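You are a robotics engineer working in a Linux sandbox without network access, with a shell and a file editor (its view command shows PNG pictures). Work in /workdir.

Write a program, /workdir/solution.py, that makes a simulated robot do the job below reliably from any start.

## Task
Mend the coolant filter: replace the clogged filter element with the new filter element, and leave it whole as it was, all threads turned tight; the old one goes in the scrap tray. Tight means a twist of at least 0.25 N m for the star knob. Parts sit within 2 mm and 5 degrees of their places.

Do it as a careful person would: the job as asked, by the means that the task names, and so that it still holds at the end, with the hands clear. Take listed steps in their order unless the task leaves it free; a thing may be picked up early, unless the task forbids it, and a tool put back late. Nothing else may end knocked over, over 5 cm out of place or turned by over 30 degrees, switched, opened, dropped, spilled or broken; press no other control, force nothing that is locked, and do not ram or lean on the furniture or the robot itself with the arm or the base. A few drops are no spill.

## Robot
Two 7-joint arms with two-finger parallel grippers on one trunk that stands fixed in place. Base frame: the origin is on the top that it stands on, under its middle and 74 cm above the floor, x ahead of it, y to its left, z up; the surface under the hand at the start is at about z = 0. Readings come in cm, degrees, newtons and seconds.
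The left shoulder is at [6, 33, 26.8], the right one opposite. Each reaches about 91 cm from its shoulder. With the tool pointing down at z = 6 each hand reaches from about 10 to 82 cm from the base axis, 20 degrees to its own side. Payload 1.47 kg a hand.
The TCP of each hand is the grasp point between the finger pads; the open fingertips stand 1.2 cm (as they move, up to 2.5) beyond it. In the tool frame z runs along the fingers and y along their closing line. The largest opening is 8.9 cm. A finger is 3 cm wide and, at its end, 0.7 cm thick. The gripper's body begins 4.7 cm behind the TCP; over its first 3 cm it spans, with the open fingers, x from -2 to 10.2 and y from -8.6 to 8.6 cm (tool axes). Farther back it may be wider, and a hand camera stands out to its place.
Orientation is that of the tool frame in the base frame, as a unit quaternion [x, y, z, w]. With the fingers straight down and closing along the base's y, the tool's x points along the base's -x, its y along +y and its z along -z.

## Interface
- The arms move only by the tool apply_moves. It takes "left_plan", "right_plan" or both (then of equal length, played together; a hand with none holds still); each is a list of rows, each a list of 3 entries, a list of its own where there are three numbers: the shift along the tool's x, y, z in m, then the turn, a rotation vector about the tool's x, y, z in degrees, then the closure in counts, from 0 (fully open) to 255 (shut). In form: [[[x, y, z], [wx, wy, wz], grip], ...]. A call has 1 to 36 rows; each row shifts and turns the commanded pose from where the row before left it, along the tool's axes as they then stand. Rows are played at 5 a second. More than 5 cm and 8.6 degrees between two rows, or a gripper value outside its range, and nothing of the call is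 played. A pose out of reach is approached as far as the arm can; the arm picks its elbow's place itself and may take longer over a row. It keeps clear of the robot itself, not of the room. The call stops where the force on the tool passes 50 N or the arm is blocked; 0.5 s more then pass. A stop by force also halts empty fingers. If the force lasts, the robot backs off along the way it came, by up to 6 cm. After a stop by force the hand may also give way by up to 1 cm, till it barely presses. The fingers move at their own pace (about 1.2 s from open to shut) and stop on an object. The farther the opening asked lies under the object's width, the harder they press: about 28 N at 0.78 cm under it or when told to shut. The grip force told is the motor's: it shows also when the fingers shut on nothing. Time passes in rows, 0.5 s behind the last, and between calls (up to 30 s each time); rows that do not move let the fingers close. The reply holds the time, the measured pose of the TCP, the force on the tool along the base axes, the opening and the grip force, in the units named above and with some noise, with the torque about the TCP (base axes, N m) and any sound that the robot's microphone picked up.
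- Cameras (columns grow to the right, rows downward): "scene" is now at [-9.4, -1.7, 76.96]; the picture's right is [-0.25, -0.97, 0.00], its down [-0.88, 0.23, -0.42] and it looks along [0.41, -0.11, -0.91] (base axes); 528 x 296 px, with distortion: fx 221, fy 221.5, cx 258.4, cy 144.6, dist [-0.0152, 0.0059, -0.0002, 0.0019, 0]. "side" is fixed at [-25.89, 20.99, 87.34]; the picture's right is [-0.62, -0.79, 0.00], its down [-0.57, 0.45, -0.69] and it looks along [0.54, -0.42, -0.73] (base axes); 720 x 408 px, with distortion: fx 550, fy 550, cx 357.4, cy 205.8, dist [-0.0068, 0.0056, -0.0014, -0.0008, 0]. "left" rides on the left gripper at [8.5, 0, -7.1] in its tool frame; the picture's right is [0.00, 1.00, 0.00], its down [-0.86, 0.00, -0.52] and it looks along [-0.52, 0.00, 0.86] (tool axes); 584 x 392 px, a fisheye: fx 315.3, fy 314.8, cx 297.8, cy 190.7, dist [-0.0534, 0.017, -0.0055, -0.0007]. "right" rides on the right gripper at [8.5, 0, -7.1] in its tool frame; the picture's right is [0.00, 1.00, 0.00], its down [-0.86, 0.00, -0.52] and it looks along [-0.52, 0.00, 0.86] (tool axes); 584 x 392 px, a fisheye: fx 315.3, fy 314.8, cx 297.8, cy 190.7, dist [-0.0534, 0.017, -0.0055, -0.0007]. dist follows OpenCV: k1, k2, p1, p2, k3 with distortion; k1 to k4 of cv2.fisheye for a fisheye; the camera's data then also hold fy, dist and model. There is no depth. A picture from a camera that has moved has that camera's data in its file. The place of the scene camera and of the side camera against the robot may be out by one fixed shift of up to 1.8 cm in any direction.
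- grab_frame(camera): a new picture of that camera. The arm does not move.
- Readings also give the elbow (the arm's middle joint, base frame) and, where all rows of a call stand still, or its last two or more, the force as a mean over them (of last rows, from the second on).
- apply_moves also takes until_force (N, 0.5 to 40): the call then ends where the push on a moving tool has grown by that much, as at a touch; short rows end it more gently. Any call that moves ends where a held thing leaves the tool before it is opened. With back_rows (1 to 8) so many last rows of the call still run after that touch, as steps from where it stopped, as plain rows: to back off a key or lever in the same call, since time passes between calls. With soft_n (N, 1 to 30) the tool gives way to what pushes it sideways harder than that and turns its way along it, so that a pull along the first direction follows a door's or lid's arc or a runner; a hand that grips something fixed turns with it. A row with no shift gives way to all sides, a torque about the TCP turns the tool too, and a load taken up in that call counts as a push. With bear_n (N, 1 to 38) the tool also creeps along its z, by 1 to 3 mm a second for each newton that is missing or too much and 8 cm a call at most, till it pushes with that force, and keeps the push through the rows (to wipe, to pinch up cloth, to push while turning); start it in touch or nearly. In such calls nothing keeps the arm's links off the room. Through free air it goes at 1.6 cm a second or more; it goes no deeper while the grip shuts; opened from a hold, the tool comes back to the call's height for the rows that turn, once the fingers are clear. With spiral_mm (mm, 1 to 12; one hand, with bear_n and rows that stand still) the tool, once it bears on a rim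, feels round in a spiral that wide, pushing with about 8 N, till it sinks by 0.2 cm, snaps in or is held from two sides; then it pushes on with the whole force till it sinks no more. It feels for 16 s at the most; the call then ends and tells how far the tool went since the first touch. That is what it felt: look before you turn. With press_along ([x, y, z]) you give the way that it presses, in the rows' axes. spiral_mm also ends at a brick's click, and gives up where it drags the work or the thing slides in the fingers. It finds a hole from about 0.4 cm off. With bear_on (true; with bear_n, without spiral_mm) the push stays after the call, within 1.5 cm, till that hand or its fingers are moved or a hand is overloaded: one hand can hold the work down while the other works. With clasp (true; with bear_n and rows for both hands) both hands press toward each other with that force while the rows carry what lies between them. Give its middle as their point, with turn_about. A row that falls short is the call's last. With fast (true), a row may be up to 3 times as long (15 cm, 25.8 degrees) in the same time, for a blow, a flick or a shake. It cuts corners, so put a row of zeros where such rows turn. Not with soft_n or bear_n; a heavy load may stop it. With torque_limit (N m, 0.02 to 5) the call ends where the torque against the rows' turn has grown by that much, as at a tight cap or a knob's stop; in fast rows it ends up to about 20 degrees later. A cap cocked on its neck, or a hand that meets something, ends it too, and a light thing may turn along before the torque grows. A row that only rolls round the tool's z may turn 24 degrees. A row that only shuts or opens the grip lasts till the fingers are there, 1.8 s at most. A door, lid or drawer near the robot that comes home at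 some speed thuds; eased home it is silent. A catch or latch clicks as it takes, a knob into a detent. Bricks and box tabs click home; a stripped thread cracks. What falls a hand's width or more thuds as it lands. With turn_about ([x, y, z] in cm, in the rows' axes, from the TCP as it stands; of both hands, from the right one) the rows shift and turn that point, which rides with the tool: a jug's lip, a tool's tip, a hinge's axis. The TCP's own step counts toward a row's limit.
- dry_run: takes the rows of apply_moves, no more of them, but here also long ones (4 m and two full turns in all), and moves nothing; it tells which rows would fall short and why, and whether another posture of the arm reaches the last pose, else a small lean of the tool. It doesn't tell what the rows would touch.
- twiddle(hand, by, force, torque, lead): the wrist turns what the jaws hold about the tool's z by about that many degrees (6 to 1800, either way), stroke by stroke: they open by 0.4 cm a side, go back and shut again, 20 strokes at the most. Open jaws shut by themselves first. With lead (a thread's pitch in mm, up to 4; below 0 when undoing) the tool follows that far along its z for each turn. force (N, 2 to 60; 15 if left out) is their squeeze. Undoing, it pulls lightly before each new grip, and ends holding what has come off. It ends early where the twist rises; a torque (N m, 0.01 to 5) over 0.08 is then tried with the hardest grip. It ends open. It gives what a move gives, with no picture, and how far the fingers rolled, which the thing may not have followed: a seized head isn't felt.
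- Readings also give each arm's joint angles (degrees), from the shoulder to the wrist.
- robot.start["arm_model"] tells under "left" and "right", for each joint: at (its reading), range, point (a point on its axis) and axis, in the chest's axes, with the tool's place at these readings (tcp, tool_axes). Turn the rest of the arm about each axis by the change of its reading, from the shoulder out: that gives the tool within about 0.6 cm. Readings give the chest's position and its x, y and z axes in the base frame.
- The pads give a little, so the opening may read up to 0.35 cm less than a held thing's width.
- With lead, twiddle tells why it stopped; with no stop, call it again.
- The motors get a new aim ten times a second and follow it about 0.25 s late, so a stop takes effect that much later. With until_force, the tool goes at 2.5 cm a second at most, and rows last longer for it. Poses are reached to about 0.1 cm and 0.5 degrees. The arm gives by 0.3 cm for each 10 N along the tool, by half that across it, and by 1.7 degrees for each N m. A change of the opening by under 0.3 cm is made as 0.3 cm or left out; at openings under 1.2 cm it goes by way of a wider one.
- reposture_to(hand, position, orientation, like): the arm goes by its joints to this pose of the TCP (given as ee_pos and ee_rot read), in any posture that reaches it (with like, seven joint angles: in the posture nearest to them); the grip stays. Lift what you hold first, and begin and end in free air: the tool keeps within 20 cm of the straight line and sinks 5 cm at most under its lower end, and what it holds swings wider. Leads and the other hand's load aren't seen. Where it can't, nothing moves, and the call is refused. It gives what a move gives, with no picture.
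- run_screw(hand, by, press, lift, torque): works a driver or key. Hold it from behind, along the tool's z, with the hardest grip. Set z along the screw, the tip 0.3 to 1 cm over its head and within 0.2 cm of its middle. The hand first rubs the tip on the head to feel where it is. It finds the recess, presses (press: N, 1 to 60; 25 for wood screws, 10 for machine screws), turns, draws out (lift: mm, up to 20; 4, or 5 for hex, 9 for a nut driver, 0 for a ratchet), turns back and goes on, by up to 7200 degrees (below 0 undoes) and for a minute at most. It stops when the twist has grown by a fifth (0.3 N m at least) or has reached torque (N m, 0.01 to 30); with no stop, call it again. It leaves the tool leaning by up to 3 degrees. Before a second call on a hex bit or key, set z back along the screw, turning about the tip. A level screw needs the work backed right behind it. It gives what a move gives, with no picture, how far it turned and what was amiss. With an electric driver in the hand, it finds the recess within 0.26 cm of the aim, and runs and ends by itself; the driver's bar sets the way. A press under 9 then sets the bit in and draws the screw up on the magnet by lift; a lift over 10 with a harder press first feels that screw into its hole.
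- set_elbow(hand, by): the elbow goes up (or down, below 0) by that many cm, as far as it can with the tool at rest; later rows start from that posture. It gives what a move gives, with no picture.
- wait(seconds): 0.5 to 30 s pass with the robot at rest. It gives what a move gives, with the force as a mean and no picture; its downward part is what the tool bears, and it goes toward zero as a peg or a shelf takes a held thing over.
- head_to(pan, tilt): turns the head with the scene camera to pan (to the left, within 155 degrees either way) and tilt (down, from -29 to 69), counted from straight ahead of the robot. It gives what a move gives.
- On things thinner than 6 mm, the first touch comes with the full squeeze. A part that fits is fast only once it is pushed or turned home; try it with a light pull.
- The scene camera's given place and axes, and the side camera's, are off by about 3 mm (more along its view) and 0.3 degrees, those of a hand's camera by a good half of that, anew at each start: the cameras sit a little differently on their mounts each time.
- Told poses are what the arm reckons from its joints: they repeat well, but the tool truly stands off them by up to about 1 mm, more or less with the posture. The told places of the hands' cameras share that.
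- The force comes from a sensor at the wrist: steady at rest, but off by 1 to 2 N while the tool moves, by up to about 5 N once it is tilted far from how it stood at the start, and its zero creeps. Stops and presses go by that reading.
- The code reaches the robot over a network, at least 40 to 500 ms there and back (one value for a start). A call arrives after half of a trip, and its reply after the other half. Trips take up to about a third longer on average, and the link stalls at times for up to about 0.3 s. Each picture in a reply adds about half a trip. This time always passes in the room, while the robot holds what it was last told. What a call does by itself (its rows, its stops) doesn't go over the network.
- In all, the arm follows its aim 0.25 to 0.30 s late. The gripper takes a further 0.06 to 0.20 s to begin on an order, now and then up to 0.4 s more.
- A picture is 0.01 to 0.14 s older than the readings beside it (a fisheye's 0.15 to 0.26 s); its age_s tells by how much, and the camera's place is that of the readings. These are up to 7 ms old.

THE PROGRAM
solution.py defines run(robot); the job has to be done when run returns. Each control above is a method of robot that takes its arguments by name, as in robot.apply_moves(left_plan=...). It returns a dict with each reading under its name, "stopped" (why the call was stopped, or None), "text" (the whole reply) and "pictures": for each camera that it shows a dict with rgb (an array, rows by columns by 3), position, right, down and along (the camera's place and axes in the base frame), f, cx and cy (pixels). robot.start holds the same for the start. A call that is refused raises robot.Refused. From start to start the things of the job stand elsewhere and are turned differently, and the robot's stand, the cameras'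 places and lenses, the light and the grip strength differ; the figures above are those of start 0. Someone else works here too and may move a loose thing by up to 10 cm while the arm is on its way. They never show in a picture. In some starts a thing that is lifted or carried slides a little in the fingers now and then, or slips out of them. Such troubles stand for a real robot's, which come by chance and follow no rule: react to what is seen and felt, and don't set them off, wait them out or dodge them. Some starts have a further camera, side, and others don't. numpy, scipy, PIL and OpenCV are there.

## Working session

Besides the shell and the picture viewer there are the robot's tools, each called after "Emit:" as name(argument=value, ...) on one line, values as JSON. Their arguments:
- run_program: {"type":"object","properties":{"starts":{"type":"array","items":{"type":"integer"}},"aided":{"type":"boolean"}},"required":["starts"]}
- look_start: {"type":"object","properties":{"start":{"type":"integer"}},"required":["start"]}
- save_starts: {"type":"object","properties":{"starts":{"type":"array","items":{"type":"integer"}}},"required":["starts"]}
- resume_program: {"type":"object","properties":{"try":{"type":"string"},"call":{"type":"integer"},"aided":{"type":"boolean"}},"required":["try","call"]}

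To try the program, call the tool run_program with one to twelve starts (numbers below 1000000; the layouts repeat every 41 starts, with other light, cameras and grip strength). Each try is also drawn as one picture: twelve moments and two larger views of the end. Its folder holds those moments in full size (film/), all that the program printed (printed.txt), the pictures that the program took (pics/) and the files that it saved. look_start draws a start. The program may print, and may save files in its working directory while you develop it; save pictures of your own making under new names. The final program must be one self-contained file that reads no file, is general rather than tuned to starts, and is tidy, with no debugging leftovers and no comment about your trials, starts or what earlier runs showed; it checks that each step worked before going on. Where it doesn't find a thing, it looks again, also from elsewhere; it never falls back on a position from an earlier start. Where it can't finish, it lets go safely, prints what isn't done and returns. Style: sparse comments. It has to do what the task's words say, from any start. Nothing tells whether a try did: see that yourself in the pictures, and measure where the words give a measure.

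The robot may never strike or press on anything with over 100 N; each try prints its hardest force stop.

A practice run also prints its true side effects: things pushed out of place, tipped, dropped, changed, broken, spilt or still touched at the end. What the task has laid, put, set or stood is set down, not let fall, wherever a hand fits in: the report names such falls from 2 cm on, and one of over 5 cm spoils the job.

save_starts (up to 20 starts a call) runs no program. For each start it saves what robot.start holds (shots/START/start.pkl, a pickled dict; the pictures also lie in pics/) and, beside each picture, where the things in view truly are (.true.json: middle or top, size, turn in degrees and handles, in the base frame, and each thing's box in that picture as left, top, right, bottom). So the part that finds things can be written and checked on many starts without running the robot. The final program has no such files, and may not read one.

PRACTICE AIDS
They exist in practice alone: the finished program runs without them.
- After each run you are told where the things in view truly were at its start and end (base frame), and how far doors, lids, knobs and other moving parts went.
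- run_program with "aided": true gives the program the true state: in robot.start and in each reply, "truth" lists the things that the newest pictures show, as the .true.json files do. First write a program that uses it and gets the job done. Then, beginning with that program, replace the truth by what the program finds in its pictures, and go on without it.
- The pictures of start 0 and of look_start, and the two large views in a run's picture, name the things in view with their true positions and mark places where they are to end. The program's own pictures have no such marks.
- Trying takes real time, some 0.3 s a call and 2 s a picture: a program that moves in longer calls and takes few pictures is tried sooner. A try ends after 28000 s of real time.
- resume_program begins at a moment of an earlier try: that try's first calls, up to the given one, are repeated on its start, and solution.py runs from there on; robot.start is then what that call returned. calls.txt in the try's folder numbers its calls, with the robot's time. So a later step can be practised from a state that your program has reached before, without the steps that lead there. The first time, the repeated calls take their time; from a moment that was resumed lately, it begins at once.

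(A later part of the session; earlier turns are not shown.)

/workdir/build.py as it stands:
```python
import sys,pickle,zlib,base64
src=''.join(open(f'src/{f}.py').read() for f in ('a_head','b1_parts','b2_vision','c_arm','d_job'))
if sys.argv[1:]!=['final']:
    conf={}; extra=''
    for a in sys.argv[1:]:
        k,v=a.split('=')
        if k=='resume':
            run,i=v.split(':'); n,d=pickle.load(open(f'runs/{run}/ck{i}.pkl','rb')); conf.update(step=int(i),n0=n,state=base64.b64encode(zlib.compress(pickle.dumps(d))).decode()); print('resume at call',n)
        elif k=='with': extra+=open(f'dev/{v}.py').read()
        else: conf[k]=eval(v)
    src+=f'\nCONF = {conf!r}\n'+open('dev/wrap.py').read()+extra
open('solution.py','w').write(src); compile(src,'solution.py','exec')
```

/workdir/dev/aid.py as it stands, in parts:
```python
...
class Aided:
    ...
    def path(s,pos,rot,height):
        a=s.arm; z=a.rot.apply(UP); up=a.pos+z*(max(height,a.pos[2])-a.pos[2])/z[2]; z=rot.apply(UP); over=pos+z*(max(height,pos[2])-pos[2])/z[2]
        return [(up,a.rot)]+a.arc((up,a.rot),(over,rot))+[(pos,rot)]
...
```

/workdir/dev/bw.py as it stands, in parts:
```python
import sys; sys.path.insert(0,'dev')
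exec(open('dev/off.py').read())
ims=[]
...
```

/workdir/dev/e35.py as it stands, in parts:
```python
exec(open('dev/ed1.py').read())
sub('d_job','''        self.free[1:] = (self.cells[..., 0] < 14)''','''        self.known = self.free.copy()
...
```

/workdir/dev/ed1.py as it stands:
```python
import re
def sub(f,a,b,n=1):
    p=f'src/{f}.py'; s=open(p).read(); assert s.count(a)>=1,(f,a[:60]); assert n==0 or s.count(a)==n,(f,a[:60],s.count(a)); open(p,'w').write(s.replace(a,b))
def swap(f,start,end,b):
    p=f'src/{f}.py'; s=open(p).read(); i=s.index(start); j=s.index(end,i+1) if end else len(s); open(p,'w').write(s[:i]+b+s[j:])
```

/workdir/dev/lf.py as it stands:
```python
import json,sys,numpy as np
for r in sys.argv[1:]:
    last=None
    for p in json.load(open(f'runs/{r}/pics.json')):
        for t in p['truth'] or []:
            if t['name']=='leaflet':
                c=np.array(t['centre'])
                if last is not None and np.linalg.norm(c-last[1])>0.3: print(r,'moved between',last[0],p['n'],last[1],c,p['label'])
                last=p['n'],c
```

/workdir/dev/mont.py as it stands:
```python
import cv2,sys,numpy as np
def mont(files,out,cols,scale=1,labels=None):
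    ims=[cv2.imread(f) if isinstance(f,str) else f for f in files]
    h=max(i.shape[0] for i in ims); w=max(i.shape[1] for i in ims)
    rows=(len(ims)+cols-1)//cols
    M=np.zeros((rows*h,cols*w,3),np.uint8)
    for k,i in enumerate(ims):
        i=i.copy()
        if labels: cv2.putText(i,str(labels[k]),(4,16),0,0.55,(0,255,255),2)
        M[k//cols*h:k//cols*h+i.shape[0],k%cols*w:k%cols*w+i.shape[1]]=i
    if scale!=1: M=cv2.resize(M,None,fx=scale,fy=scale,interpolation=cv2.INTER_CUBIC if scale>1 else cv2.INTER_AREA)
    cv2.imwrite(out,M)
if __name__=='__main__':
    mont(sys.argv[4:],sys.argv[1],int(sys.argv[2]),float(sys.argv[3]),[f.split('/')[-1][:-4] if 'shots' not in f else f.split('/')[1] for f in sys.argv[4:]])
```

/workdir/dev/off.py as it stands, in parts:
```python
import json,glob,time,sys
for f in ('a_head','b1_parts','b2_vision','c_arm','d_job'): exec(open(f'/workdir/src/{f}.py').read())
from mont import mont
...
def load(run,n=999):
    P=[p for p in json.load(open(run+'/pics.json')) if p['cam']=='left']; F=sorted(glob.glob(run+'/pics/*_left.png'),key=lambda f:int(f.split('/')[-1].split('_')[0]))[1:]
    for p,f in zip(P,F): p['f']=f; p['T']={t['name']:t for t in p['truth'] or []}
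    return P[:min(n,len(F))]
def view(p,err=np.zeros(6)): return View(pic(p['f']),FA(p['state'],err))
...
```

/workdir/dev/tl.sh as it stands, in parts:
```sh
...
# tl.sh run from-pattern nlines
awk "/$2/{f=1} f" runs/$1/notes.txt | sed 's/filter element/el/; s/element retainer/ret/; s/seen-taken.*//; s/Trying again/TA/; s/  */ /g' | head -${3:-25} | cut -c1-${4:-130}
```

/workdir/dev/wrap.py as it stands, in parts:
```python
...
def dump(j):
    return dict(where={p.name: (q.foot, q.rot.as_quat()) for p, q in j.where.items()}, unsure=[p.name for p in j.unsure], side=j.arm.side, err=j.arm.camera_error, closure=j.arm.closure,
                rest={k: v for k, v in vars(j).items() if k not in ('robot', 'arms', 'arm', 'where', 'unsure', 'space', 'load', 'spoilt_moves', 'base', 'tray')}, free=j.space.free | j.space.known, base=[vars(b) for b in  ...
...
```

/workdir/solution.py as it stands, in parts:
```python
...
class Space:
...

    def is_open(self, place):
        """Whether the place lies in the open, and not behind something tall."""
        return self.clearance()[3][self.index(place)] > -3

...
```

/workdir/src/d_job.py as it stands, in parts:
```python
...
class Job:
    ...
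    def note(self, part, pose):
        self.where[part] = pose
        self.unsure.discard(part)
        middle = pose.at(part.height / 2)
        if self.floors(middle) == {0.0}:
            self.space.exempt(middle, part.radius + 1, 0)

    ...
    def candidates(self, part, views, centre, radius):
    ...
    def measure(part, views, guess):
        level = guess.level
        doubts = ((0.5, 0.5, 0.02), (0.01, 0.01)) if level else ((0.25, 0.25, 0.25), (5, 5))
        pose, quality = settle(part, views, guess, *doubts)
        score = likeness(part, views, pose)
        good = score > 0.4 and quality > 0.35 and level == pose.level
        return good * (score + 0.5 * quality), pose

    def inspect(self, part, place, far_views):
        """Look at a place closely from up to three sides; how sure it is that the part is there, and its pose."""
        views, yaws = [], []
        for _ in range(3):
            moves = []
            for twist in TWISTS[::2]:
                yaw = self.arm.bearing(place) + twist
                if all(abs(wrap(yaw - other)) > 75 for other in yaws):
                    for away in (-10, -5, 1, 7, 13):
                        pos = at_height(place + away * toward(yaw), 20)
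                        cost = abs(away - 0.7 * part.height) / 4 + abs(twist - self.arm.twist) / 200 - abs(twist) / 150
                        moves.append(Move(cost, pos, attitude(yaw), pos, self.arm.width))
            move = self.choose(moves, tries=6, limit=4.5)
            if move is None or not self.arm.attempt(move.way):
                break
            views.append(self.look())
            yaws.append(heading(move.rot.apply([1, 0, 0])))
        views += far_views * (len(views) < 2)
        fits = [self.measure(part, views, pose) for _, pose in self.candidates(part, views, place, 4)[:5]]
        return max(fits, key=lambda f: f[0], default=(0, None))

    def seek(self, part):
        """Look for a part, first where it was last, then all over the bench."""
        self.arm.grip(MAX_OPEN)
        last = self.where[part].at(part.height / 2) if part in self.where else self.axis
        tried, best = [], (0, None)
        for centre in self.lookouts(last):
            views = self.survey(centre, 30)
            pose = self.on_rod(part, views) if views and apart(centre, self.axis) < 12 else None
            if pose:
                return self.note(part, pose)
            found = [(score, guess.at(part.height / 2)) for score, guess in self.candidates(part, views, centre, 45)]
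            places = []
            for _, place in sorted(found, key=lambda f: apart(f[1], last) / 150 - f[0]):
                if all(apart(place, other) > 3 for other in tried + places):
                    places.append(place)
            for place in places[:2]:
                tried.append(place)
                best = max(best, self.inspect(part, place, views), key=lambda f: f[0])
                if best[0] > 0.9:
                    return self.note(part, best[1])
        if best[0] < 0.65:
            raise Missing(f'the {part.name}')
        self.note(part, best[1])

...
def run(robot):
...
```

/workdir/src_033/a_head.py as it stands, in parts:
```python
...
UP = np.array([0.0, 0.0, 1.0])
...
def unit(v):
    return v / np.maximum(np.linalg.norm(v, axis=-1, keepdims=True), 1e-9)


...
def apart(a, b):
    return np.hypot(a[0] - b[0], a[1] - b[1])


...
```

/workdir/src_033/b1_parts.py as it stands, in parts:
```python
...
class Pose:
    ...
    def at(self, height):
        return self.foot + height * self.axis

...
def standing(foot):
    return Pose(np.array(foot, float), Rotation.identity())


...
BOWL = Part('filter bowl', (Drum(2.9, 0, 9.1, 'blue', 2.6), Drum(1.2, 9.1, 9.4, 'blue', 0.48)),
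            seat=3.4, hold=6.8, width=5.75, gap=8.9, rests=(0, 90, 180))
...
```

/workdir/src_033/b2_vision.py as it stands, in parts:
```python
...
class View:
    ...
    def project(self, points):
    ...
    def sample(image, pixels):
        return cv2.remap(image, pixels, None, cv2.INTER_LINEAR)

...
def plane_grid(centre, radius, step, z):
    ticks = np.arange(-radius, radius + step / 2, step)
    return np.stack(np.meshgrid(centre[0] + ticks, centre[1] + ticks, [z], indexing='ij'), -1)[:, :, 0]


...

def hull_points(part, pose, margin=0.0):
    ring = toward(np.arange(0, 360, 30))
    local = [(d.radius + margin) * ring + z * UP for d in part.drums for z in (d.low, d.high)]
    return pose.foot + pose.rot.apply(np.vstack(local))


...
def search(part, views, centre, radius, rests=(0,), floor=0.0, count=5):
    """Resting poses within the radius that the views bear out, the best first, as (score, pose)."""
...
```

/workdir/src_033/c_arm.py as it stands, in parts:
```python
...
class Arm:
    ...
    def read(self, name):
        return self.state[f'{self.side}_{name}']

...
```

```bash
cd /workdir && echo 167; awk '/STEP 8/{f=1} /STEP 9/{f=0} f' runs/033_start167/notes.txt | grep -E "STEP|DROP|seek|took|Trying|move" | cut -c1-112 | sed 's/seen-taken.*//; s/overhang.*//' | head -40; grep -B1 "forearm on" runs/033_start167/log.txt | cut -c1-230; for s in 167 197 195; do python3 dev/lf.py runs/033_start$s 2>&1 | cut -c1-200 | head -5; done
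```

```text
167
[247 t462] STEP 8 fit the filter bowl  real 997
[248 t462]     move 11.4 polar [  52.   13.    4. -135.  -20.] 
[260 t484]   took filter bowl w 5.79 [56.57 44.94  3.04] err [-0.13 -0.16  0.14] tilt 90/90 
[262 t487]     move 16.8 polar [ 48. -50.   6.  91.  60.] 
[268 t500] DROP filter bowl at [55.64 43.52 34.33]
Trying again: the left arm could not go on
[278 t514] seek filter bowl [17.17 31.8   2.93] err [-0.23 -0.2   0.13] tilt 89/90
[325 t514]     move 11.6 polar [  12.   -2.    8. -139.   60.] 
Trying again: stopped in row 26 (left hand): the arm was blocked (forearm on something outside)
[341 t582] seek filter bowl [17.23 31.84  2.9 ] err [-0.17 -0.16  0.1 ] tilt 90/90
[386 t582]     move 12.1 polar [ 13. -11.   8. 140.  60.] 
[416 t663] seek filter bowl [18.48 30.94  2.89] err [-0.12 -0.16  0.09] tilt 91/90
[418 t663]     move 15.1 polar [ 13. -12.   3. 131.  60.] 
[437 t699]   took filter bowl w 5.68 [18.65 30.94  2.89] err [ 0.25 -0.46 -0.01] tilt 89/90 
[439 t701]     move 14.6 polar [  47.  -50.    6. -104.  -29.] 
Trying again: the left arm could not go on
[457 t726]     move 14.6 polar [  47.  -50.    6. -104.  -29.] 
Trying again: the filter bowl slipped out
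[484 t778] seek filter bowl [28.28 15.28  4.73] err [-0.12 -0.02  0.03] tilt 180/180
[485 t778]     move 44.9 polar [ 29. -38.   8.   0. -30.] 
[496 t801]   took filter bowl w 5.79 [28.28 15.33  4.73] err [-0.02  0.03  0.03] tilt 180/180 
[498 t804]     move 34.0 polar [47. -4.  3. 63. 60.] 
[534 t865] seek filter bowl [55.05 30.83  2.94] err [-0.15 -0.27  0.14] tilt 89/90
[535 t865]     move 11.1 polar [  49.   -3.    4. -118.  -20.] 
[545 t887]   took filter bowl w 5.68 [55.06 30.84  2.94] err [-0.24 -0.26  0.14] tilt 89/90 
[547 t890]     move 14.0 polar [ 48. -50.   6. 106.  60.] 
[583 t953] seek filter bowl [36.62 -3.65  4.72] err [-0.08 -0.05  0.02] tilt 180/180
[584 t953]     move 46.4 polar [ 48. -51.   8. -74. -30.] 
[592 t973]   took filter bowl w 5.73 [36.61 -3.54  4.72] err [ 0.01 -0.04  0.02] tilt 180/180 
[594 t975]     move 26.0 polar [47. -1.  3. 63. 60.] 
[630 t1035] seek filter bowl [54.03 35.04  2.94] err [-0.07 -0.06  0.14] tilt 91/90
[631 t1035]     move 10.8 polar [ 48.   3.   4.  59. -20.] 
[641 t1054]   took filter bowl w 5.68 [54.09 35.01  2.94] err [-0.01 -0.09  0.14] tilt 90/90 
[644 t1058]     move 13.9 polar [ 48. -49.   6. 106.  60.] 
[682 t1121] seek filter bowl [37.56 -3.88  4.71] err [-0.04 -0.08  0.01] tilt 0/0
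[692 t1145]   took filter bowl w 5.79 [37.43 -3.84  4.71] err [-0.17 -0.04  0.01] tilt 0/0 
326 grip<draw_out<approach<grasp apply l  t 547.1 [55.62, 43.52, 29.97] F [0.04, -0.09, -0.17] Tz 0.03 w 0.0 22.3 J [17, 6, -30, 99, 3, 76, 118] 
327 attempt<draw_out<approach<grasp apply l  t 554.1 [32.41, 34.47, 30.5] F [0.0, -0.1, -0.2] Tz 0.02 w 0.0 22.1 J [40, -50, -27, 139, -22, 89, -19] the left forearm leant on something, up to 62 N / hardest press of base, trunk or
Traceback (most recent call last):
  File "/workdir/dev/lf.py", line 4, in <module>
    for p in json.load(open(f'runs/{r}/pics.json')):
                       ~~~~^^^^^^^^^^^^^^^^^^^^^^^
FileNotFoundError: [Errno 2] No such file or directory: 'runs/runs/033_start167/pics.json'
Traceback (most recent call last):
  File "/workdir/dev/lf.py", line 4, in <module>
    for p in json.load(open(f'runs/{r}/pics.json')):
                       ~~~~^^^^^^^^^^^^^^^^^^^^^^^
FileNotFoundError: [Errno 2] No such file or directory: 'runs/runs/033_start197/pics.json'
Traceback (most recent call last):
  File "/workdir/dev/lf.py", line 4, in <module>
    for p in json.load(open(f'runs/{r}/pics.json')):
                       ~~~~^^^^^^^^^^^^^^^^^^^^^^^
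FileNotFoundError: [Errno 2] No such file or directory: 'runs/runs/033_start195/pics.json'
```

```bash
cd /workdir && cat > dev/bw2.py <<'E'
import sys,re; sys.path.insert(0,'dev')
exec(open('dev/off.py').read())
def face(v,mid,n):
    g=plane_grid((0,0),3.2,0.1,0); a=unit(np.cross(n,UP)); px=v.project(mid+g[...,:1]*a+g[...,1:2]*np.cross(n,a)); r=np.hypot(g[...,0],g[...,1])
    L=v.sample(v.tone,px).sum(-1); c=v.sample(v.clear,px)
    closed=cv2.morphologyEx(L,cv2.MORPH_CLOSE,cv2.getStructuringElement(cv2.MORPH_ELLIPSE,(15,15)))
    return (1-L/np.maximum(closed,1))[r<0.8].max(), c[r<1.6].min(), v.sample(v.rgb,px)
def one(run):
    P=load(run); out=[]
    for l in open(run+'/notes.txt'):
        m=re.match(r'\[(\d+) t\d+\] seek filter bowl \[(.*?)\] err .* tilt (\d+)/(\d+)',l)
        if not m or not 70<int(m[4])<110: continue
        mid=np.array(m[2].split(),float); ps=[p for p in P if p['n']<=int(m[1])][-6:]; V=[view(p,np.array(p['err'])) for p in ps]; I=[v for v,p in zip(V,ps) if 'inspect' in p['label']] or V
        f=search(BOWL,I,mid,3,(90,),0.0)
        if not f: continue
        s,pose=max((Job.measure(BOWL,I,q) for _,q in f[:3]),key=lambda x:x[0]); row=[]
        for sg in (1,-1):
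            n=sg*pose.axis; c=pose.at(4.7)+4.6*n; L=[(unit(v.eye-c)@n,*face(v,c,n)) for v in V]; row.append(sorted([x for x in L if x[0]>0.15 and x[2]>0.5],key=lambda x:-x[0]))
        out.append((run[5:]+':'+m[1],row))
    return out[:4]
import multiprocessing as mp,pickle
runs=[r for r in sorted(glob.glob('runs/03[023]_start*')) if 'seek filter bowl' in open(r+'/notes.txt').read()]
with mp.Pool(2) as pool: R=sum(pool.map(one,runs,1),[])
pickle.dump(R,open('dev/bw2.pkl','wb')); T=[]
for i,(name,row) in enumerate(R):
    print(i,name,'| top:',[(round(float(x[0]),2),round(float(x[1]),2)) for x in row[0]],'| foot:',[(round(float(x[0]),2),round(float(x[1]),2)) for x in row[1]])
    t=np.hstack([cv2.resize((255*(r[0][3]/255)**.7).astype(np.uint8)[...,::-1].transpose(1,0,2),(90,90)) if r else np.zeros((90,90,3),np.uint8) for r in row]+[np.full((90,8,3),255,np.uint8)]).copy(); cv2.putText(t,str(i),(2,12),0,.45,(0,255,255)); T.append(t)
T+=[T[0]*0]*5; cv2.imwrite('v/bw2.png',np.vstack([np.hstack(T[i:i+6]) for i in range(0,len(T)-5,6)]))
E
time OMP_NUM_THREADS=1 python3 dev/bw2.py
```

```text
0 030_start182:141 | top: [(0.75, 0.31), (0.61, 0.39), (0.43, 0.48)] | foot: []
1 030_start190:302 | top: [(0.72, 0.3), (0.41, 0.29)] | foot: []
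2 030_start191:259 | top: [(0.26, 0.42)] | foot: [(0.31, 0.05), (0.2, 0.05), (0.19, 0.05)]
3 032_start166:142 | top: [] | foot: [(0.66, 0.4), (0.54, 0.4), (0.4, 0.36)]
4 032_start166:372 | top: [] | foot: [(0.22, 0.07)]
5 032_start166:397 | top: [(0.31, 0.22), (0.2, 0.02)] | foot: []
6 032_start166:427 | top: [(0.18, 0.04)] | foot: [(0.2, 0.26)]
7 032_start167:267 | top: [(0.24, 0.29)] | foot: [(0.4, 0.01), (0.24, 0.03), (0.17, 0.02)]
8 032_start169:324 | top: [] | foot: [(0.34, 0.05), (0.17, 0.06)]
9 032_start169:356 | top: [] | foot: [(0.52, 0.17)]
10 032_start171:299 | top: [(0.42, 0.39), (0.17, 0.09)] | foot: []
11 032_start190:337 | top: [] | foot: [(0.27, 0.04), (0.27, 0.02), (0.19, 0.03)]
12 032_start190:355 | top: [(0.19, 0.07), (0.18, 0.07)] | foot: []
13 032_start190:373 | top: [(0.21, 0.06), (0.21, 0.09)] | foot: []
14 032_start190:390 | top: [(0.23, 0.08)] | foot: []
15 032_start191:136 | top: [(0.58, 0.41), (0.5, 0.41), (0.28, 0.24), (0.24, 0.02), (0.23, 0.17), (0.21, 0.02)] | foot: []
16 032_start191:241 | top: [(0.24, 0.18)] | foot: []
17 032_start191:275 | top: [] | foot: [(0.25, 0.05)]
18 032_start191:300 | top: [(0.19, 0.0)] | foot: []
19 033_start166:333 | top: [(0.36, 0.23)] | foot: [(0.36, 0.13), (0.25, 0.12)]
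20 033_start166:375 | top: [(0.33, 0.42), (0.27, 0.29)] | foot: [(0.17, 0.04)]
21 033_start167:141 | top: [(0.69, 0.45), (0.42, 0.31)] | foot: [(0.2, 0.08)]
22 033_start167:278 | top: [] | foot: []
23 033_start167:341 | top: [] | foot: []
24 033_start167:416 | top: [] | foot: []
25 033_start170:141 | top: [(0.38, 0.41)] | foot: []
26 033_start170:476 | top: [(0.56, 0.02)] | foot: []
27 033_start170:575 | top: [] | foot: [(0.4, 0.01)]
28 033_start170:674 | top: [] | foot: [(0.41, 0.02)]
29 033_start190:371 | top: [(0.54, 0.22), (0.4, 0.31), (0.32, 0.09)] | foot: [(0.25, 0.07)]
30 033_start191:141 | top: [(0.27, 0.2), (0.23, 0.14)] | foot: [(0.48, 0.12), (0.39, 0.16), (0.26, 0.14)]
31 033_start197:164 | top: [(0.34, 0.02), (0.18, 0.04)] | foot: []
32 033_start197:291 | top: [(0.4, 0.35)] | foot: [(0.19, 0.07)]
real	0m46.082s
user	1m17.439s
sys	0m3.811s
```

View /workdir/v/bw2.png

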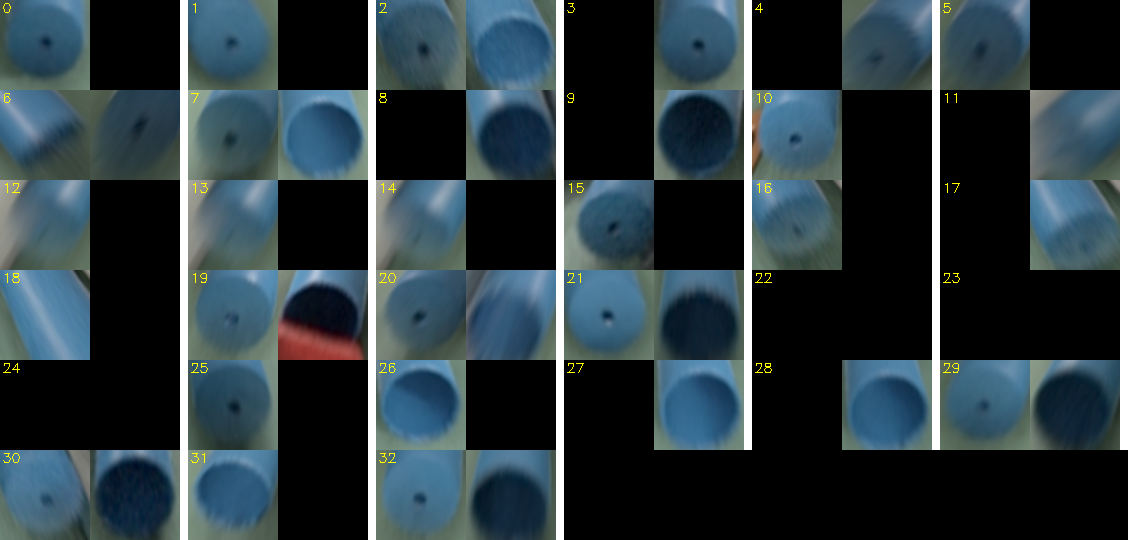

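```bash
cd /workdir && diff -rq src src_033; cat > dev/e36.py <<'E'
exec(open('dev/ed1.py').read())
sub('b2_vision','''def hull_points(''','''def hole_shown(views, middle, normal):
    """Above zero if the views show a small hole in the middle of this upright face, below zero if they show none."""
    grid, across = plane_grid((0, 0), 3.2, 0.1, 0), unit(np.cross(normal, UP))
    face = middle + grid[..., :1] * across + grid[..., 1:2] * np.cross(normal, across)
    radius, evidence = np.linalg.norm(grid, axis=-1), 0.0
    for view in views:
        pixels = view.project(face)
        if view.sample(view.clear, pixels)[radius < 1.6].min() > 0.5:
            tone = view.sample(view.tone, pixels).sum(-1)
            filled = cv2.morphologyEx(tone, cv2.MORPH_CLOSE, cv2.getStructuringElement(cv2.MORPH_ELLIPSE, (15, 15)))
            dip = (1 - tone / np.maximum(filled, 1))[radius < 0.8].max()
            evidence += max(unit(view.eye - middle) @ normal - 0.25, 0) * np.clip((dip - 0.19) / 0.1, -1, 1)
    return evidence


def hull_points(''')
sub('d_job','''    def inspect(self, part, place, far_views):''','''    def right_way_round(self, part, pose, views):
        """The ends of a lying bowl look much alike: the closed one is told by its hole, or by how it was laid."""
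        if part is not BOWL or pose is None or abs(pose.tilt - 90) > 30:
            return pose
        middle, known = pose.at(part.height / 2), self.where[part]
        top, foot = (hole_shown(views, middle + 4.6 * end, end) for end in (pose.axis, -pose.axis))
        as_laid = 0.05 * (known.axis @ pose.axis) * (apart(known.at(part.height / 2), middle) < 6 and not known.level)
        if top - foot + as_laid >= 0:
            return pose
        return Pose(pose.at(part.height), pose.rot * Rotation.from_euler('x', 180, degrees=True))

    def inspect(self, part, place, far_views):''')
sub('d_job','''        views += far_views * (len(views) < 2)
        fits = [self.measure(part, views, pose) for _, pose in self.candidates(part, views, place, 4)[:5]]
        return max(fits, key=lambda f: f[0], default=(0, None))
''','''        used = views + far_views * (len(views) < 2)
        fits = [self.measure(part, used, pose) for _, pose in self.candidates(part, used, place, 4)[:5]]
        score, pose = max(fits, key=lambda f: f[0], default=(0, None))
        return score, self.right_way_round(part, pose, views + far_views)
''')
sub('d_job','''        else:
            self.note(part, pose)
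        return pose is not None
''','''        else:
            self.note(part, self.right_way_round(part, pose, views))
        return pose is not None
''')
E
python3 dev/e36.py && awk 'length>120{print FILENAME": "FNR}' src/*.py; cat > dev/bw3.py <<'E'
import sys,re; sys.path.insert(0,'dev')
exec(open('dev/off.py').read())
def one(run):
    P=load(run); out=[]
    for l in open(run+'/notes.txt'):
        m=re.match(r'\[(\d+) t\d+\] seek filter bowl \[(.*?)\] err .* tilt (\d+)/(\d+)',l)
        if not m or not 70<int(m[4])<110: continue
        mid=np.array(m[2].split(),float); ps=[p for p in P if p['n']<=int(m[1])][-6:]; V=[view(p,np.array(p['err'])) for p in ps]; I=[v for v,p in zip(V,ps) if 'inspect' in p['label']] or V
        f=search(BOWL,I,mid,3,(90,),0.0)
        if not f: continue
        s,pose=max((Job.measure(BOWL,I,q) for _,q in f[:3]),key=lambda x:x[0])
        j=Job.__new__(Job); j.where={BOWL:standing([0,0,0])}; q=j.right_way_round(BOWL,pose,V)
        assert np.allclose(q.at(4.7),pose.at(4.7))
        out.append(('keep' if q is pose else 'FLIP')+f"({hole_shown(V,pose.at(9.3),pose.axis)-hole_shown(V,pose.at(.1),-pose.axis):.2f})")
    return out[:4]
import multiprocessing as mp
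runs=[r for r in sorted(glob.glob('runs/03[023]_start*')) if 'seek filter bowl' in open(r+'/notes.txt').read()]
with mp.Pool(2) as pool: print(' '.join(f'{i}:{x}' for i,x in enumerate(sum(pool.map(one,runs,1),[]))))
E
OMP_NUM_THREADS=1 python3 dev/bw3.py
```

```text
0:keep(1.04) 1:keep(0.63) 2:keep(0.08) 3:FLIP(-0.85) 4:keep(0.00) 5:keep(0.02) 6:keep(0.00) 7:keep(0.15) 8:keep(0.09) 9:keep(0.07) 10:keep(0.17) 11:keep(0.03) 12:keep(0.00) 13:keep(0.00) 14:keep(0.00) 15:keep(0.60) 16:keep(0.00) 17:keep(0.00) 18:keep(0.00) 19:keep(0.12) 20:keep(0.10) 21:keep(0.61) 22:keep(0.00) 23:keep(0.00) 24:keep(0.00) 25:keep(0.13) 26:FLIP(-0.31) 27:keep(0.15) 28:keep(0.16) 29:keep(0.16) 30:keep(0.20) 31:FLIP(-0.09) 32:keep(0.15)
```

```bash
cd /workdir && cp -r src src_034 && python3 build.py final && cp solution.py dev/final_034.py && wc -l solution.py && python3 - <<'E'
import ast,re
s=open('/workdir/solution.py').read(); t=ast.parse(s)
names=[n.name for n in ast.walk(t) if isinstance(n,(ast.FunctionDef,ast.ClassDef))]+[x.id for n in t.body if isinstance(n,ast.Assign) for tg in n.targets for x in ast.walk(tg) if isinstance(x,ast.Name)]
print('unused',[n for n in names if len(re.findall(r'\b'+n+r'\b',s))<2 and not n.startswith('__')])
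print('long',[i for i,l in enumerate(s.split('\n'),1) if len(l)>120], 'open(' in s.replace('is_open(',''), 'truth' in s, 'CONF' in s)
E
```

```text
1711 solution.py
unused ['run']
long [] False False False
```

Emit:
run_program(starts=[198,199,200,201,202,203,205,207,210,214,218,40])

```text
start 198: the program ran to its end; ended at 607 s after 350 calls; force stops 0; side effects: none; picture: runs/034_start198/film.png
truly, at the start (base frame, cm): new filter element middle [2.3, -15.9, 3.2], turned -153.0 degrees; filter bowl middle [19.5, -0.5, 8.1], turned -90.0 degrees; sealing collar middle [19.5, -0.5, 13.2], turned -90.0 degrees; star knob middle [19.5, -0.5, 14.8], turned -90.0 degrees; filter scrap top [22.7, -16.6, 0.4], turned -158.0 degrees; white plug middle [42.9, -42.5, 0.6], turned -90.0 degrees; red plug middle [42.9, -48.0, 0.6], turned -90.0 degrees; yellow plug middle [42.9, -53.5, 0.6], turned -90.0 degrees; white air tube middle [28.5, -42.3, 0.4]; red air tube middle [28.5, -47.8, 0.4]; tube chart middle [57.3, -69.5, 13.3], turned -90.0 degrees; yellow air tube middle [28.5, -53.3, 0.4]; leaflet middle [55.6, -15.6, 13.3], turned -82.0 degrees; scrap tray middle [22.7, -16.6, 1.5], turned -158.0 degrees
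truly, at the end (base frame, cm): new filter element middle [19.5, -0.5, 7.3], turned -156.0 degrees; filter bowl middle [19.5, -0.5, 8.1], turned -87.0 degrees; sealing collar middle [19.4, -0.5, 13.2], turned -24.0 degrees; star knob middle [19.5, -0.5, 14.8], turned 28.0 degrees; clogged filter element middle [23.0, -17.1, 3.6], turned -93.0 degrees; filter scrap top [22.7, -16.8, 0.4], turned -158.0 degrees; scrap tray middle [22.7, -16.8, 1.5], turned -158.0 degrees; leaflet middle [55.6, -15.6, 13.3], turned -82.0 degrees; white air tube middle [28.5, -42.3, 0.4]; white plug middle [14.1, -42.5, 0.6], turned -90.0 degrees; red air tube middle [28.5, -47.8, 0.4]; white plug middle [42.9, -42.5, 0.6], turned -90.0 degrees; red plug middle [14.1, -48.0, 0.6], turned -90.0 degrees
Trying again: sealing collar: the fingers did not close on it
The filter has its new element, and the knob is tight at 0.34 N m.

start 199: the program ran to its end; ended at 584 s after 325 calls; force stops 0; side effects: none; picture: runs/034_start199/film.png
truly, at the start (base frame, cm): new filter element middle [9.2, -10.2, 3.2], turned 34.0 degrees; filter bowl middle [19.5, -0.5, 8.1], turned -90.0 degrees; sealing collar middle [19.5, -0.5, 13.2], turned -90.0 degrees; star knob middle [19.5, -0.5, 14.8], turned -90.0 degrees; filter scrap top [23.8, -17.1, 0.4], turned -69.0 degrees; leaflet middle [50.0, -2.1, 13.3], turned -102.0 degrees
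truly, at the end (base frame, cm): new filter element middle [19.5, -0.5, 7.3], turned 52.0 degrees; filter bowl middle [19.5, -0.5, 8.1], turned -90.0 degrees; sealing collar middle [19.4, -0.5, 13.2], turned -111.0 degrees; star knob middle [19.5, -0.5, 14.8], turned 27.0 degrees; clogged filter element middle [24.0, -17.5, 3.6], turned -92.0 degrees; filter scrap top [23.8, -17.2, 0.4], turned -69.0 degrees; scrap tray middle [23.8, -17.2, 1.5], turned -69.0 degrees; leaflet middle [50.0, -2.1, 13.3], turned -102.0 degrees; white air tube middle [28.5, -42.3, 0.4]; white plug middle [14.1, -42.5, 0.6], turned -90.0 degrees; red air tube middle [28.5, -47.8, 0.4]; white plug middle [42.9, -42.5, 0.6], turned -90.0 degrees; red plug middle [14.1, -48.0, 0.6], turned -90.0 degrees
The filter has its new element, and the knob is tight at 0.36 N m.

start 200: the program ran to its end; ended at 611 s after 348 calls; force stops 0; side effects: none; picture: runs/034_start200/film.png
truly, at the start (base frame, cm): new filter element middle [5.9, -9.6, 3.2], turned 167.0 degrees; filter bowl middle [19.5, -0.5, 8.1], turned -90.0 degrees; sealing collar middle [19.5, -0.5, 13.2], turned -90.0 degrees; star knob middle [19.5, -0.5, 14.8], turned -90.0 degrees; filter scrap top [29.3, -19.9, 0.4], turned -53.0 degrees; leaflet middle [54.0, -6.5, 13.3], turned -92.0 degrees; white plug middle [42.9, -42.5, 0.6], turned -90.0 degrees; white air tube middle [28.5, -42.3, 0.4]; red plug middle [42.9, -48.0, 0.6], turned -90.0 degrees; red air tube middle [28.5, -47.8, 0.4]; yellow plug middle [42.9, -53.5, 0.6], turned -90.0 degrees; yellow air tube middle [28.5, -53.3, 0.4]; white plug middle [14.1, -42.5, 0.6], turned -90.0 degrees; red plug middle [14.1, -48.0, 0.6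], turned -90.0 degrees; scrap tray middle [29.3, -19.9, 1.5], turned -53.0 degrees; yellow plug middle [14.1, -53.5, 0.6], turned -90.0 degrees
truly, at the end (base frame, cm): new filter element middle [19.5, -0.5, 7.3], turned -172.0 degrees; filter bowl middle [19.5, -0.5, 8.1], turned -90.0 degrees; sealing collar middle [19.5, -0.5, 13.2], turned -96.0 degrees; star knob middle [19.5, -0.5, 14.8], turned 7.0 degrees; clogged filter element middle [29.5, -20.0, 3.6], turned -88.0 degrees; filter scrap top [29.3, -20.0, 0.4], turned -53.0 degrees; scrap tray middle [29.3, -20.0, 1.5], turned -53.0 degrees; leaflet middle [54.0, -6.5, 13.3], turned -92.0 degrees; white air tube middle [28.5, -42.3, 0.4]; white plug middle [42.9, -42.5, 0.6], turned -90.0 degrees; white plug middle [14.1, -42.5, 0.6], turned -90.0 degrees; red air tube middle [28.5, -47.8, 0.4]; red plug middle [42.9, -48.0, 0.6], turned -90.0 degrees; red plug middle [14.1, -48.0, 0.6], turned -90.0 degrees
The filter has its new element, and the knob is tight at 0.40 N m.

start 201: the program ran to its end; ended at 1066 s after 493 calls; force stops 0; side effects: none; picture: runs/034_start201/film.png
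truly, at the start (base frame, cm): new filter element middle [1.7, -13.0, 3.2], turned -93.0 degrees; filter bowl middle [19.5, -0.5, 8.1], turned -90.0 degrees; sealing collar middle [19.5, -0.5, 13.2], turned -90.0 degrees; star knob middle [19.5, -0.5, 14.8], turned -90.0 degrees; filter scrap top [29.7, -18.9, 0.4], turned -78.0 degrees; leaflet middle [55.1, -7.3, 13.3], turned -85.0 degrees; white air tube middle [28.5, -42.3, 0.4]; scrap tray middle [29.7, -18.9, 1.5], turned -78.0 degrees; white plug middle [42.9, -42.5, 0.6], turned -90.0 degrees
truly, at the end (base frame, cm): new filter element middle [19.5, -0.5, 7.3], turned -89.0 degrees; filter bowl middle [19.5, -0.5, 8.1], turned -90.0 degrees; sealing collar middle [19.5, -0.6, 13.2], turned -96.0 degrees; star knob middle [19.5, -0.5, 14.8], turned 126.0 degrees; clogged filter element middle [29.9, -19.9, 3.6], turned -87.0 degrees; filter scrap top [29.4, -19.6, 0.4], turned -78.0 degrees; scrap tray middle [29.4, -19.6, 1.5], turned -78.0 degrees; leaflet middle [55.1, -7.3, 13.3], turned -85.0 degrees; white air tube middle [28.5, -42.3, 0.4]; white plug middle [42.9, -42.5, 0.6], turned -90.0 degrees; white plug middle [14.1, -42.5, 0.6], turned -90.0 degrees; red air tube middle [28.5, -47.8, 0.4]; red plug middle [42.9, -48.0, 0.6], turned -90.0 degrees; red plug middle [14.1, -48.0, 0.6], turned -90.0 degrees
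Trying again: stopped in row 7 (left hand): the held thing left the tool
Trying again: star knob: the fingers did not close on it
Trying again: stopped in row 15 (left hand): the held thing left the tool
The filter has its new element, and the knob is tight at 0.37 N m.

start 202: the program ran to its end; ended at 590 s after 323 calls; force stops 0; side effects: none; picture: runs/034_start202/film.png
truly, at the start (base frame, cm): new filter element middle [13.2, -18.0, 3.2], turned 76.0 degrees; filter bowl middle [19.5, -0.5, 8.1], turned -90.0 degrees; sealing collar middle [19.5, -0.5, 13.2], turned -90.0 degrees; star knob middle [19.5, -0.5, 14.8], turned -90.0 degrees; filter scrap top [30.9, -16.3, 0.4], turned -97.0 degrees; leaflet middle [53.3, -10.9, 13.3], turned -82.0 degrees; white air tube middle [28.5, -42.3, 0.4]; scrap tray middle [30.9, -16.3, 1.5], turned -97.0 degrees; white plug middle [42.9, -42.5, 0.6], turned -90.0 degrees; red air tube middle [28.5, -47.8, 0.4]; red plug middle [42.9, -48.0, 0.6], turned -90.0 degrees; white plug middle [14.1, -42.5, 0.6], turned -90.0 degrees; yellow air tube middle [28.5, -53.3, 0.4]; yellow plug middle [42.9, -53.5, 0.6], turned -90.0 degrees
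truly, at the end (base frame, cm): new filter element middle [19.5, -0.5, 7.3], turned 91.0 degrees; filter bowl middle [19.5, -0.5, 8.1], turned -91.0 degrees; sealing collar middle [19.5, -0.5, 13.2], turned -98.0 degrees; star knob middle [19.5, -0.5, 14.8], turned 18.0 degrees; clogged filter element middle [31.5, -16.5, 3.6], turned -85.0 degrees; filter scrap top [30.9, -16.3, 0.4], turned -97.0 degrees; scrap tray middle [30.9, -16.3, 1.5], turned -97.0 degrees; leaflet middle [53.3, -10.9, 13.3], turned -82.0 degrees; white air tube middle [28.5, -42.3, 0.4]; white plug middle [42.9, -42.5, 0.6], turned -90.0 degrees; white plug middle [14.1, -42.5, 0.6], turned -90.0 degrees; red air tube middle [28.5, -47.8, 0.4]; red plug middle [42.9, -48.0, 0.6], turned -90.0 degrees
The filter has its new element, and the knob is tight at 0.36 N m.

start 203: the program ran to its end; ended at 629 s after 362 calls; force stops 0; side effects: none; picture: runs/034_start203/film.png
truly, at the start (base frame, cm): new filter element middle [31.6, -25.6, 3.2], turned 142.0 degrees; filter bowl middle [29.5, -10.5, 8.1], turned -90.0 degrees; sealing collar middle [29.5, -10.5, 13.2], turned -90.0 degrees; star knob middle [29.5, -10.5, 14.8], turned -90.0 degrees; filter scrap top [15.0, -5.9, 0.4], turned -17.0 degrees; leaflet middle [58.0, -22.9, 13.3], turned -88.0 degrees; white air tube middle [38.5, -52.3, 0.4]; scrap tray middle [15.0, -5.9, 1.5], turned -17.0 degrees; white plug middle [52.9, -52.5, 0.6], turned -90.0 degrees; red air tube middle [38.5, -57.8, 0.4]; white plug middle [24.1, -52.5, 0.6], turned -90.0 degrees; red plug middle [52.9, -58.0, 0.6], turned -90.0 degrees; yellow air tube middle [38.5, -63.3, 0.4]; red plug middle [24.1, -58.0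, 0.6], turned -90.0 degrees; yellow plug middle [52.9, -63.5, 0.6], turned -90.0 degrees
truly, at the end (base frame, cm): new filter element middle [29.5, -10.5, 7.3], turned 146.0 degrees; filter bowl middle [29.5, -10.5, 8.1], turned -91.0 degrees; sealing collar middle [29.5, -10.5, 13.2], turned -90.0 degrees; star knob middle [29.5, -10.5, 14.8], turned 25.0 degrees; clogged filter element middle [14.5, -6.1, 3.6], turned -101.0 degrees; filter scrap top [15.0, -6.0, 0.4], turned -17.0 degrees; scrap tray middle [15.0, -6.0, 1.5], turned -17.0 degrees
The filter has its new element, and the knob is tight at 0.37 N m.

start 205: the program ran to its end; ended at 763 s after 361 calls; force stops 0; side effects: none; picture: runs/034_start205/film.png
truly, at the start (base frame, cm): new filter element middle [12.4, -24.2, 3.2], turned -130.0 degrees; filter bowl middle [14.1, -0.7, 8.1], turned -45.0 degrees; sealing collar middle [14.1, -0.7, 13.2], turned -45.0 degrees; star knob middle [14.1, -0.7, 14.8], turned -45.0 degrees; filter scrap top [30.8, -11.7, 0.4], turned 175.0 degrees; leaflet middle [45.1, 15.7, 13.3], turned -56.0 degrees; scrap tray middle [30.8, -11.7, 1.5], turned 175.0 degrees; white plug middle [40.0, -34.2, 0.6], turned -45.0 degrees; red plug middle [43.9, -38.1, 0.6], turned -45.0 degrees; yellow plug middle [47.8, -42.0, 0.6], turned -45.0 degrees; white air tube middle [50.1, -23.9, 0.4]; red air tube middle [53.9, -27.8, 0.4]; yellow air tube middle [57.8, -31.7, 0.4]; white plug middle [60.4, -13.9, 0.6], turned -45.0 degrees; red plug middle [64.3, -17.7, 0.6], turned -45.0 degrees; yellow plug middle [68.2, -21.6, 0.6], turned -45.0 degrees
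truly, at the end (base frame, cm): new filter element middle [14.1, -0.7, 7.3], turned 102.0 degrees; filter bowl middle [14.1, -0.7, 8.1], turned -44.0 degrees; sealing collar middle [14.1, -0.7, 13.2], turned -53.0 degrees; star knob middle [14.1, -0.7, 14.8], turned 101.0 degrees; clogged filter element middle [31.3, -11.8, 3.6], turned -29.0 degrees; filter scrap top [30.8, -11.8, 0.4], turned 175.0 degrees; scrap tray middle [30.8, -11.8, 1.5], turned 175.0 degrees; leaflet middle [45.1, 15.7, 13.3], turned -56.0 degrees; white air tube middle [50.1, -23.9, 0.4]; white plug middle [40.0, -34.2, 0.6], turned -45.0 degrees; red air tube middle [53.9, -27.8, 0.4]; white plug middle [60.4, -13.9, 0.6], turned -45.0 degrees; red plug middle [43.9, -38.1, 0.6], turned -45.0 degrees; red plug middle [64.3, -17.7, 0.6], turned -45.0 degrees; yellow air tube middle [57.8, -31.7, 0.4]
The filter has its new element, and the knob is tight at 0.36 N m.

start 207: the program ran to its end; ended at 669 s after 356 calls; force stops 0; side effects: none; picture: runs/034_start207/film.png
truly, at the start (base frame, cm): new filter element middle [10.6, 55.0, 3.2], turned 61.0 degrees; filter bowl middle [29.5, 49.5, 8.1], turned -90.0 degrees; sealing collar middle [29.5, 49.5, 13.2], turned -90.0 degrees; star knob middle [29.5, 49.5, 14.8], turned -90.0 degrees; filter scrap top [22.3, 27.9, 0.4], turned -123.0 degrees; red plug middle [24.1, 2.0, 0.6], turned -90.0 degrees; red air tube middle [38.5, 2.2, 0.4]; white plug middle [24.1, 7.5, 0.6], turned -90.0 degrees; white air tube middle [38.5, 7.7, 0.4]; yellow plug middle [24.1, -3.5, 0.6], turned -90.0 degrees; yellow air tube middle [38.5, -3.3, 0.4]
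truly, at the end (base frame, cm): new filter element middle [29.5, 49.5, 7.3], turned 48.0 degrees; filter bowl middle [29.6, 49.5, 8.1], turned -90.0 degrees; sealing collar middle [29.5, 49.5, 13.2], turned -93.0 degrees; star knob middle [29.5, 49.5, 14.8], turned 29.0 degrees; clogged filter element middle [22.9, 28.0, 3.6], turned -148.0 degrees; filter scrap top [22.3, 27.9, 0.4], turned -123.0 degrees; scrap tray middle [22.3, 27.9, 1.5], turned -123.0 degrees; white air tube middle [38.5, 7.7, 0.4]; white plug middle [24.1, 7.5, 0.6], turned -90.0 degrees; red air tube middle [38.5, 2.2, 0.4]; red plug middle [24.1, 2.0, 0.6], turned -90.0 degrees; white plug middle [52.9, 7.5, 0.6], turned -90.0 degrees; yellow air tube middle [38.5, -3.3, 0.4]; yellow plug middle [24.1, -3.5, 0.6], turned -90.0 degrees; red plug middle [52.9, 2.0, 0.6], turned -90.0 degrees; leaflet middle [60.9, 46.7, 13.3], turned -93.0 degrees
The filter has its new element, and the knob is tight at 0.37 N m.

start 210: the program ran to its end; ended at 591 s after 351 calls; force stops 0; side effects: none; picture: runs/034_start210/film.png
truly, at the start (base frame, cm): new filter element middle [23.4, -12.6, 3.2], turned -51.0 degrees; filter bowl middle [14.5, -10.5, 8.1], turned -90.0 degrees; sealing collar middle [14.5, -10.5, 13.2], turned -90.0 degrees; star knob middle [14.5, -10.5, 14.8], turned -90.0 degrees; filter scrap top [24.4, -28.6, 0.4], turned -96.0 degrees; leaflet middle [48.3, -28.5, 13.3], turned -94.0 degrees; white plug middle [37.9, -52.5, 0.6], turned -90.0 degrees; white air tube middle [23.5, -52.3, 0.4]; red plug middle [37.9, -58.0, 0.6], turned -90.0 degrees; scrap tray middle [24.4, -28.6, 1.5], turned -96.0 degrees; red air tube middle [23.5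, -57.8, 0.4]; yellow plug middle [37.9, -63.5, 0.6], turned -90.0 degrees; yellow air tube middle [23.5, -63.3, 0.4]; white plug middle [9.1, -52.5, 0.6], turned -90.0 degrees
truly, at the end (base frame, cm): new filter element middle [14.5, -10.5, 7.3], turned -61.0 degrees; filter bowl middle [14.5, -10.5, 8.1], turned -91.0 degrees; sealing collar middle [14.5, -10.6, 13.2], turned -127.0 degrees; star knob middle [14.5, -10.5, 14.8], turned 29.0 degrees; clogged filter element middle [25.1, -29.0, 3.6], turned -85.0 degrees; filter scrap top [24.4, -28.7, 0.4], turned -96.0 degrees; scrap tray middle [24.4, -28.7, 1.5], turned -96.0 degrees; leaflet middle [48.3, -28.5, 13.3], turned -94.0 degrees; white air tube middle [23.5, -52.3, 0.4]
The filter has its new element, and the knob is tight at 0.34 N m.

start 214: the program ran to its end; ended at 619 s after 339 calls; force stops 0; side effects: none; picture: runs/034_start214/film.png
truly, at the start (base frame, cm): new filter element middle [19.1, -15.3, 3.2], turned -169.0 degrees; filter bowl middle [29.5, -10.5, 8.1], turned -90.0 degrees; sealing collar middle [29.5, -10.5, 13.2], turned -90.0 degrees; star knob middle [29.5, -10.5, 14.8], turned -90.0 degrees; filter scrap top [31.7, -29.3, 0.4], turned -93.0 degrees; leaflet middle [58.5, -14.9, 13.3], turned -76.0 degrees; white air tube middle [38.5, -52.3, 0.4]; red air tube middle [38.5, -57.8, 0.4]; white plug middle [52.9, -52.5, 0.6], turned -90.0 degrees; red plug middle [52.9, -58.0, 0.6], turned -90.0 degrees; yellow air tube middle [38.5, -63.3, 0.4]; white plug middle [24.1, -52.5, 0.6], turned -90.0 degrees; yellow plug middle [52.9, -63.5, 0.6], turned -90.0 degrees; red plug middle [24.1, -58.0, 0.6], turned -90.0 degrees; yellow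 plug middle [24.1, -63.5, 0.6], turned -90.0 degrees
truly, at the end (base frame, cm): new filter element middle [29.5, -10.5, 7.3], turned -156.0 degrees; filter bowl middle [29.5, -10.5, 8.1], turned -90.0 degrees; sealing collar middle [29.5, -10.5, 13.2], turned -91.0 degrees; star knob middle [29.5, -10.5, 14.8], turned 28.0 degrees; clogged filter element middle [32.0, -29.5, 3.6], turned -95.0 degrees; filter scrap top [31.7, -29.4, 0.4], turned -93.0 degrees; scrap tray middle [31.7, -29.4, 1.5], turned -93.0 degrees; leaflet middle [58.5, -14.9, 13.3], turned -76.0 degrees; white plug middle [24.1, -52.5, 0.6], turned -90.0 degrees
The filter has its new element, and the knob is tight at 0.38 N m.

start 218: the program ran to its end; ended at 681 s after 328 calls; force stops 0; side effects: none; picture: runs/034_start218/film.png
truly, at the start (base frame, cm): new filter element middle [1.3, -12.7, 3.2], turned 65.0 degrees; filter bowl middle [19.5, -0.5, 8.1], turned -90.0 degrees; sealing collar middle [19.5, -0.5, 13.2], turned -90.0 degrees; star knob middle [19.5, -0.5, 14.8], turned -90.0 degrees; filter scrap top [18.2, -21.7, 0.4], turned -99.0 degrees; white plug middle [42.9, -42.5, 0.6], turned -90.0 degrees; red plug middle [42.9, -48.0, 0.6], turned -90.0 degrees; white air tube middle [28.5, -42.3, 0.4]; leaflet middle [55.6, 0.9, 13.3], turned -89.0 degrees; yellow plug middle [42.9, -53.5, 0.6], turned -90.0 degrees; red air tube middle [28.5, -47.8, 0.4]; yellow air tube middle [28.5, -53.3, 0.4]; scrap tray middle [18.2, -21.7, 1.5], turned -99.0 degrees
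truly, at the end (base frame, cm): new filter element middle [19.5, -0.5, 7.3], turned 67.0 degrees; filter bowl middle [19.5, -0.5, 8.1], turned -90.0 degrees; sealing collar middle [19.5, -0.5, 13.2], turned -96.0 degrees; star knob middle [19.5, -0.5, 14.8], turned 24.0 degrees; clogged filter element middle [18.4, -22.0, 3.6], turned -99.0 degrees; filter scrap top [18.2, -21.7, 0.4], turned -99.0 degrees; scrap tray middle [18.2, -21.7, 1.5], turned -99.0 degrees; white air tube middle [28.5, -42.3, 0.4]; white plug middle [14.1, -42.5, 0.6], turned -90.0 degrees; red air tube middle [28.5, -47.8, 0.4]; red plug middle [14.1, -48.0, 0.6], turned -90.0 degrees; white plug middle [42.9, -42.5, 0.6], turned -90.0 degrees; leaflet middle [55.6, 0.9, 13.3], turned -89.0 degrees
The filter has its new element, and the knob is tight at 0.36 N m.

start 40: the program ran to its end; ended at 562 s after 322 calls; force stops 0; side effects: none; picture: runs/034_start40/film.png
truly, at the start (base frame, cm): new filter element middle [20.2, -24.3, 3.2], turned 175.0 degrees; filter bowl middle [14.1, -7.8, 8.1], turned -45.0 degrees; sealing collar middle [14.1, -7.8, 13.2], turned -45.0 degrees; star knob middle [14.1, -7.8, 14.8], turned -45.0 degrees; filter scrap top [32.7, -15.1, 0.4], turned 134.0 degrees; leaflet middle [44.9, 2.7, 13.3], turned -34.0 degrees; white plug middle [40.0, -41.3, 0.6], turned -45.0 degrees; red plug middle [43.9, -45.2, 0.6], turned -45.0 degrees; yellow plug middle [47.8, -49.1, 0.6], turned -45.0 degrees; scrap tray middle [32.7, -15.1, 1.5], turned 134.0 degrees; white air tube middle [50.1, -31.0, 0.4]; red air tube middle [54.0, -34.8, 0.4]; yellow air tube middle [57.8, -38.7, 0.4]
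truly, at the end (base frame, cm): new filter element middle [14.1, -7.8, 7.3], turned 172.0 degrees; filter bowl middle [14.1, -7.8, 8.1], turned -45.0 degrees; sealing collar middle [14.1, -7.8, 13.2], turned -52.0 degrees; star knob middle [14.1, -7.8, 14.8], turned -36.0 degrees; clogged filter element middle [33.2, -15.3, 3.6], turned -27.0 degrees; filter scrap top [32.8, -15.3, 0.4], turned 134.0 degrees; scrap tray middle [32.8, -15.3, 1.5], turned 134.0 degrees; leaflet middle [44.9, 2.7, 13.3], turned -34.0 degrees; white air tube middle [50.1, -31.0, 0.4]; white plug middle [40.0, -41.3, 0.6], turned -45.0 degrees; white plug middle [60.4, -20.9, 0.6], turned -45.0 degrees; red air tube middle [54.0, -34.8, 0.4]; red plug middle [43.9, -45.2, 0.6], turned -45.0 degrees; red plug middle [64.3, -24.8, 0.6], turned -45.0 degrees
The filter has its new element, and the knob is tight at 0.37 N m.
```

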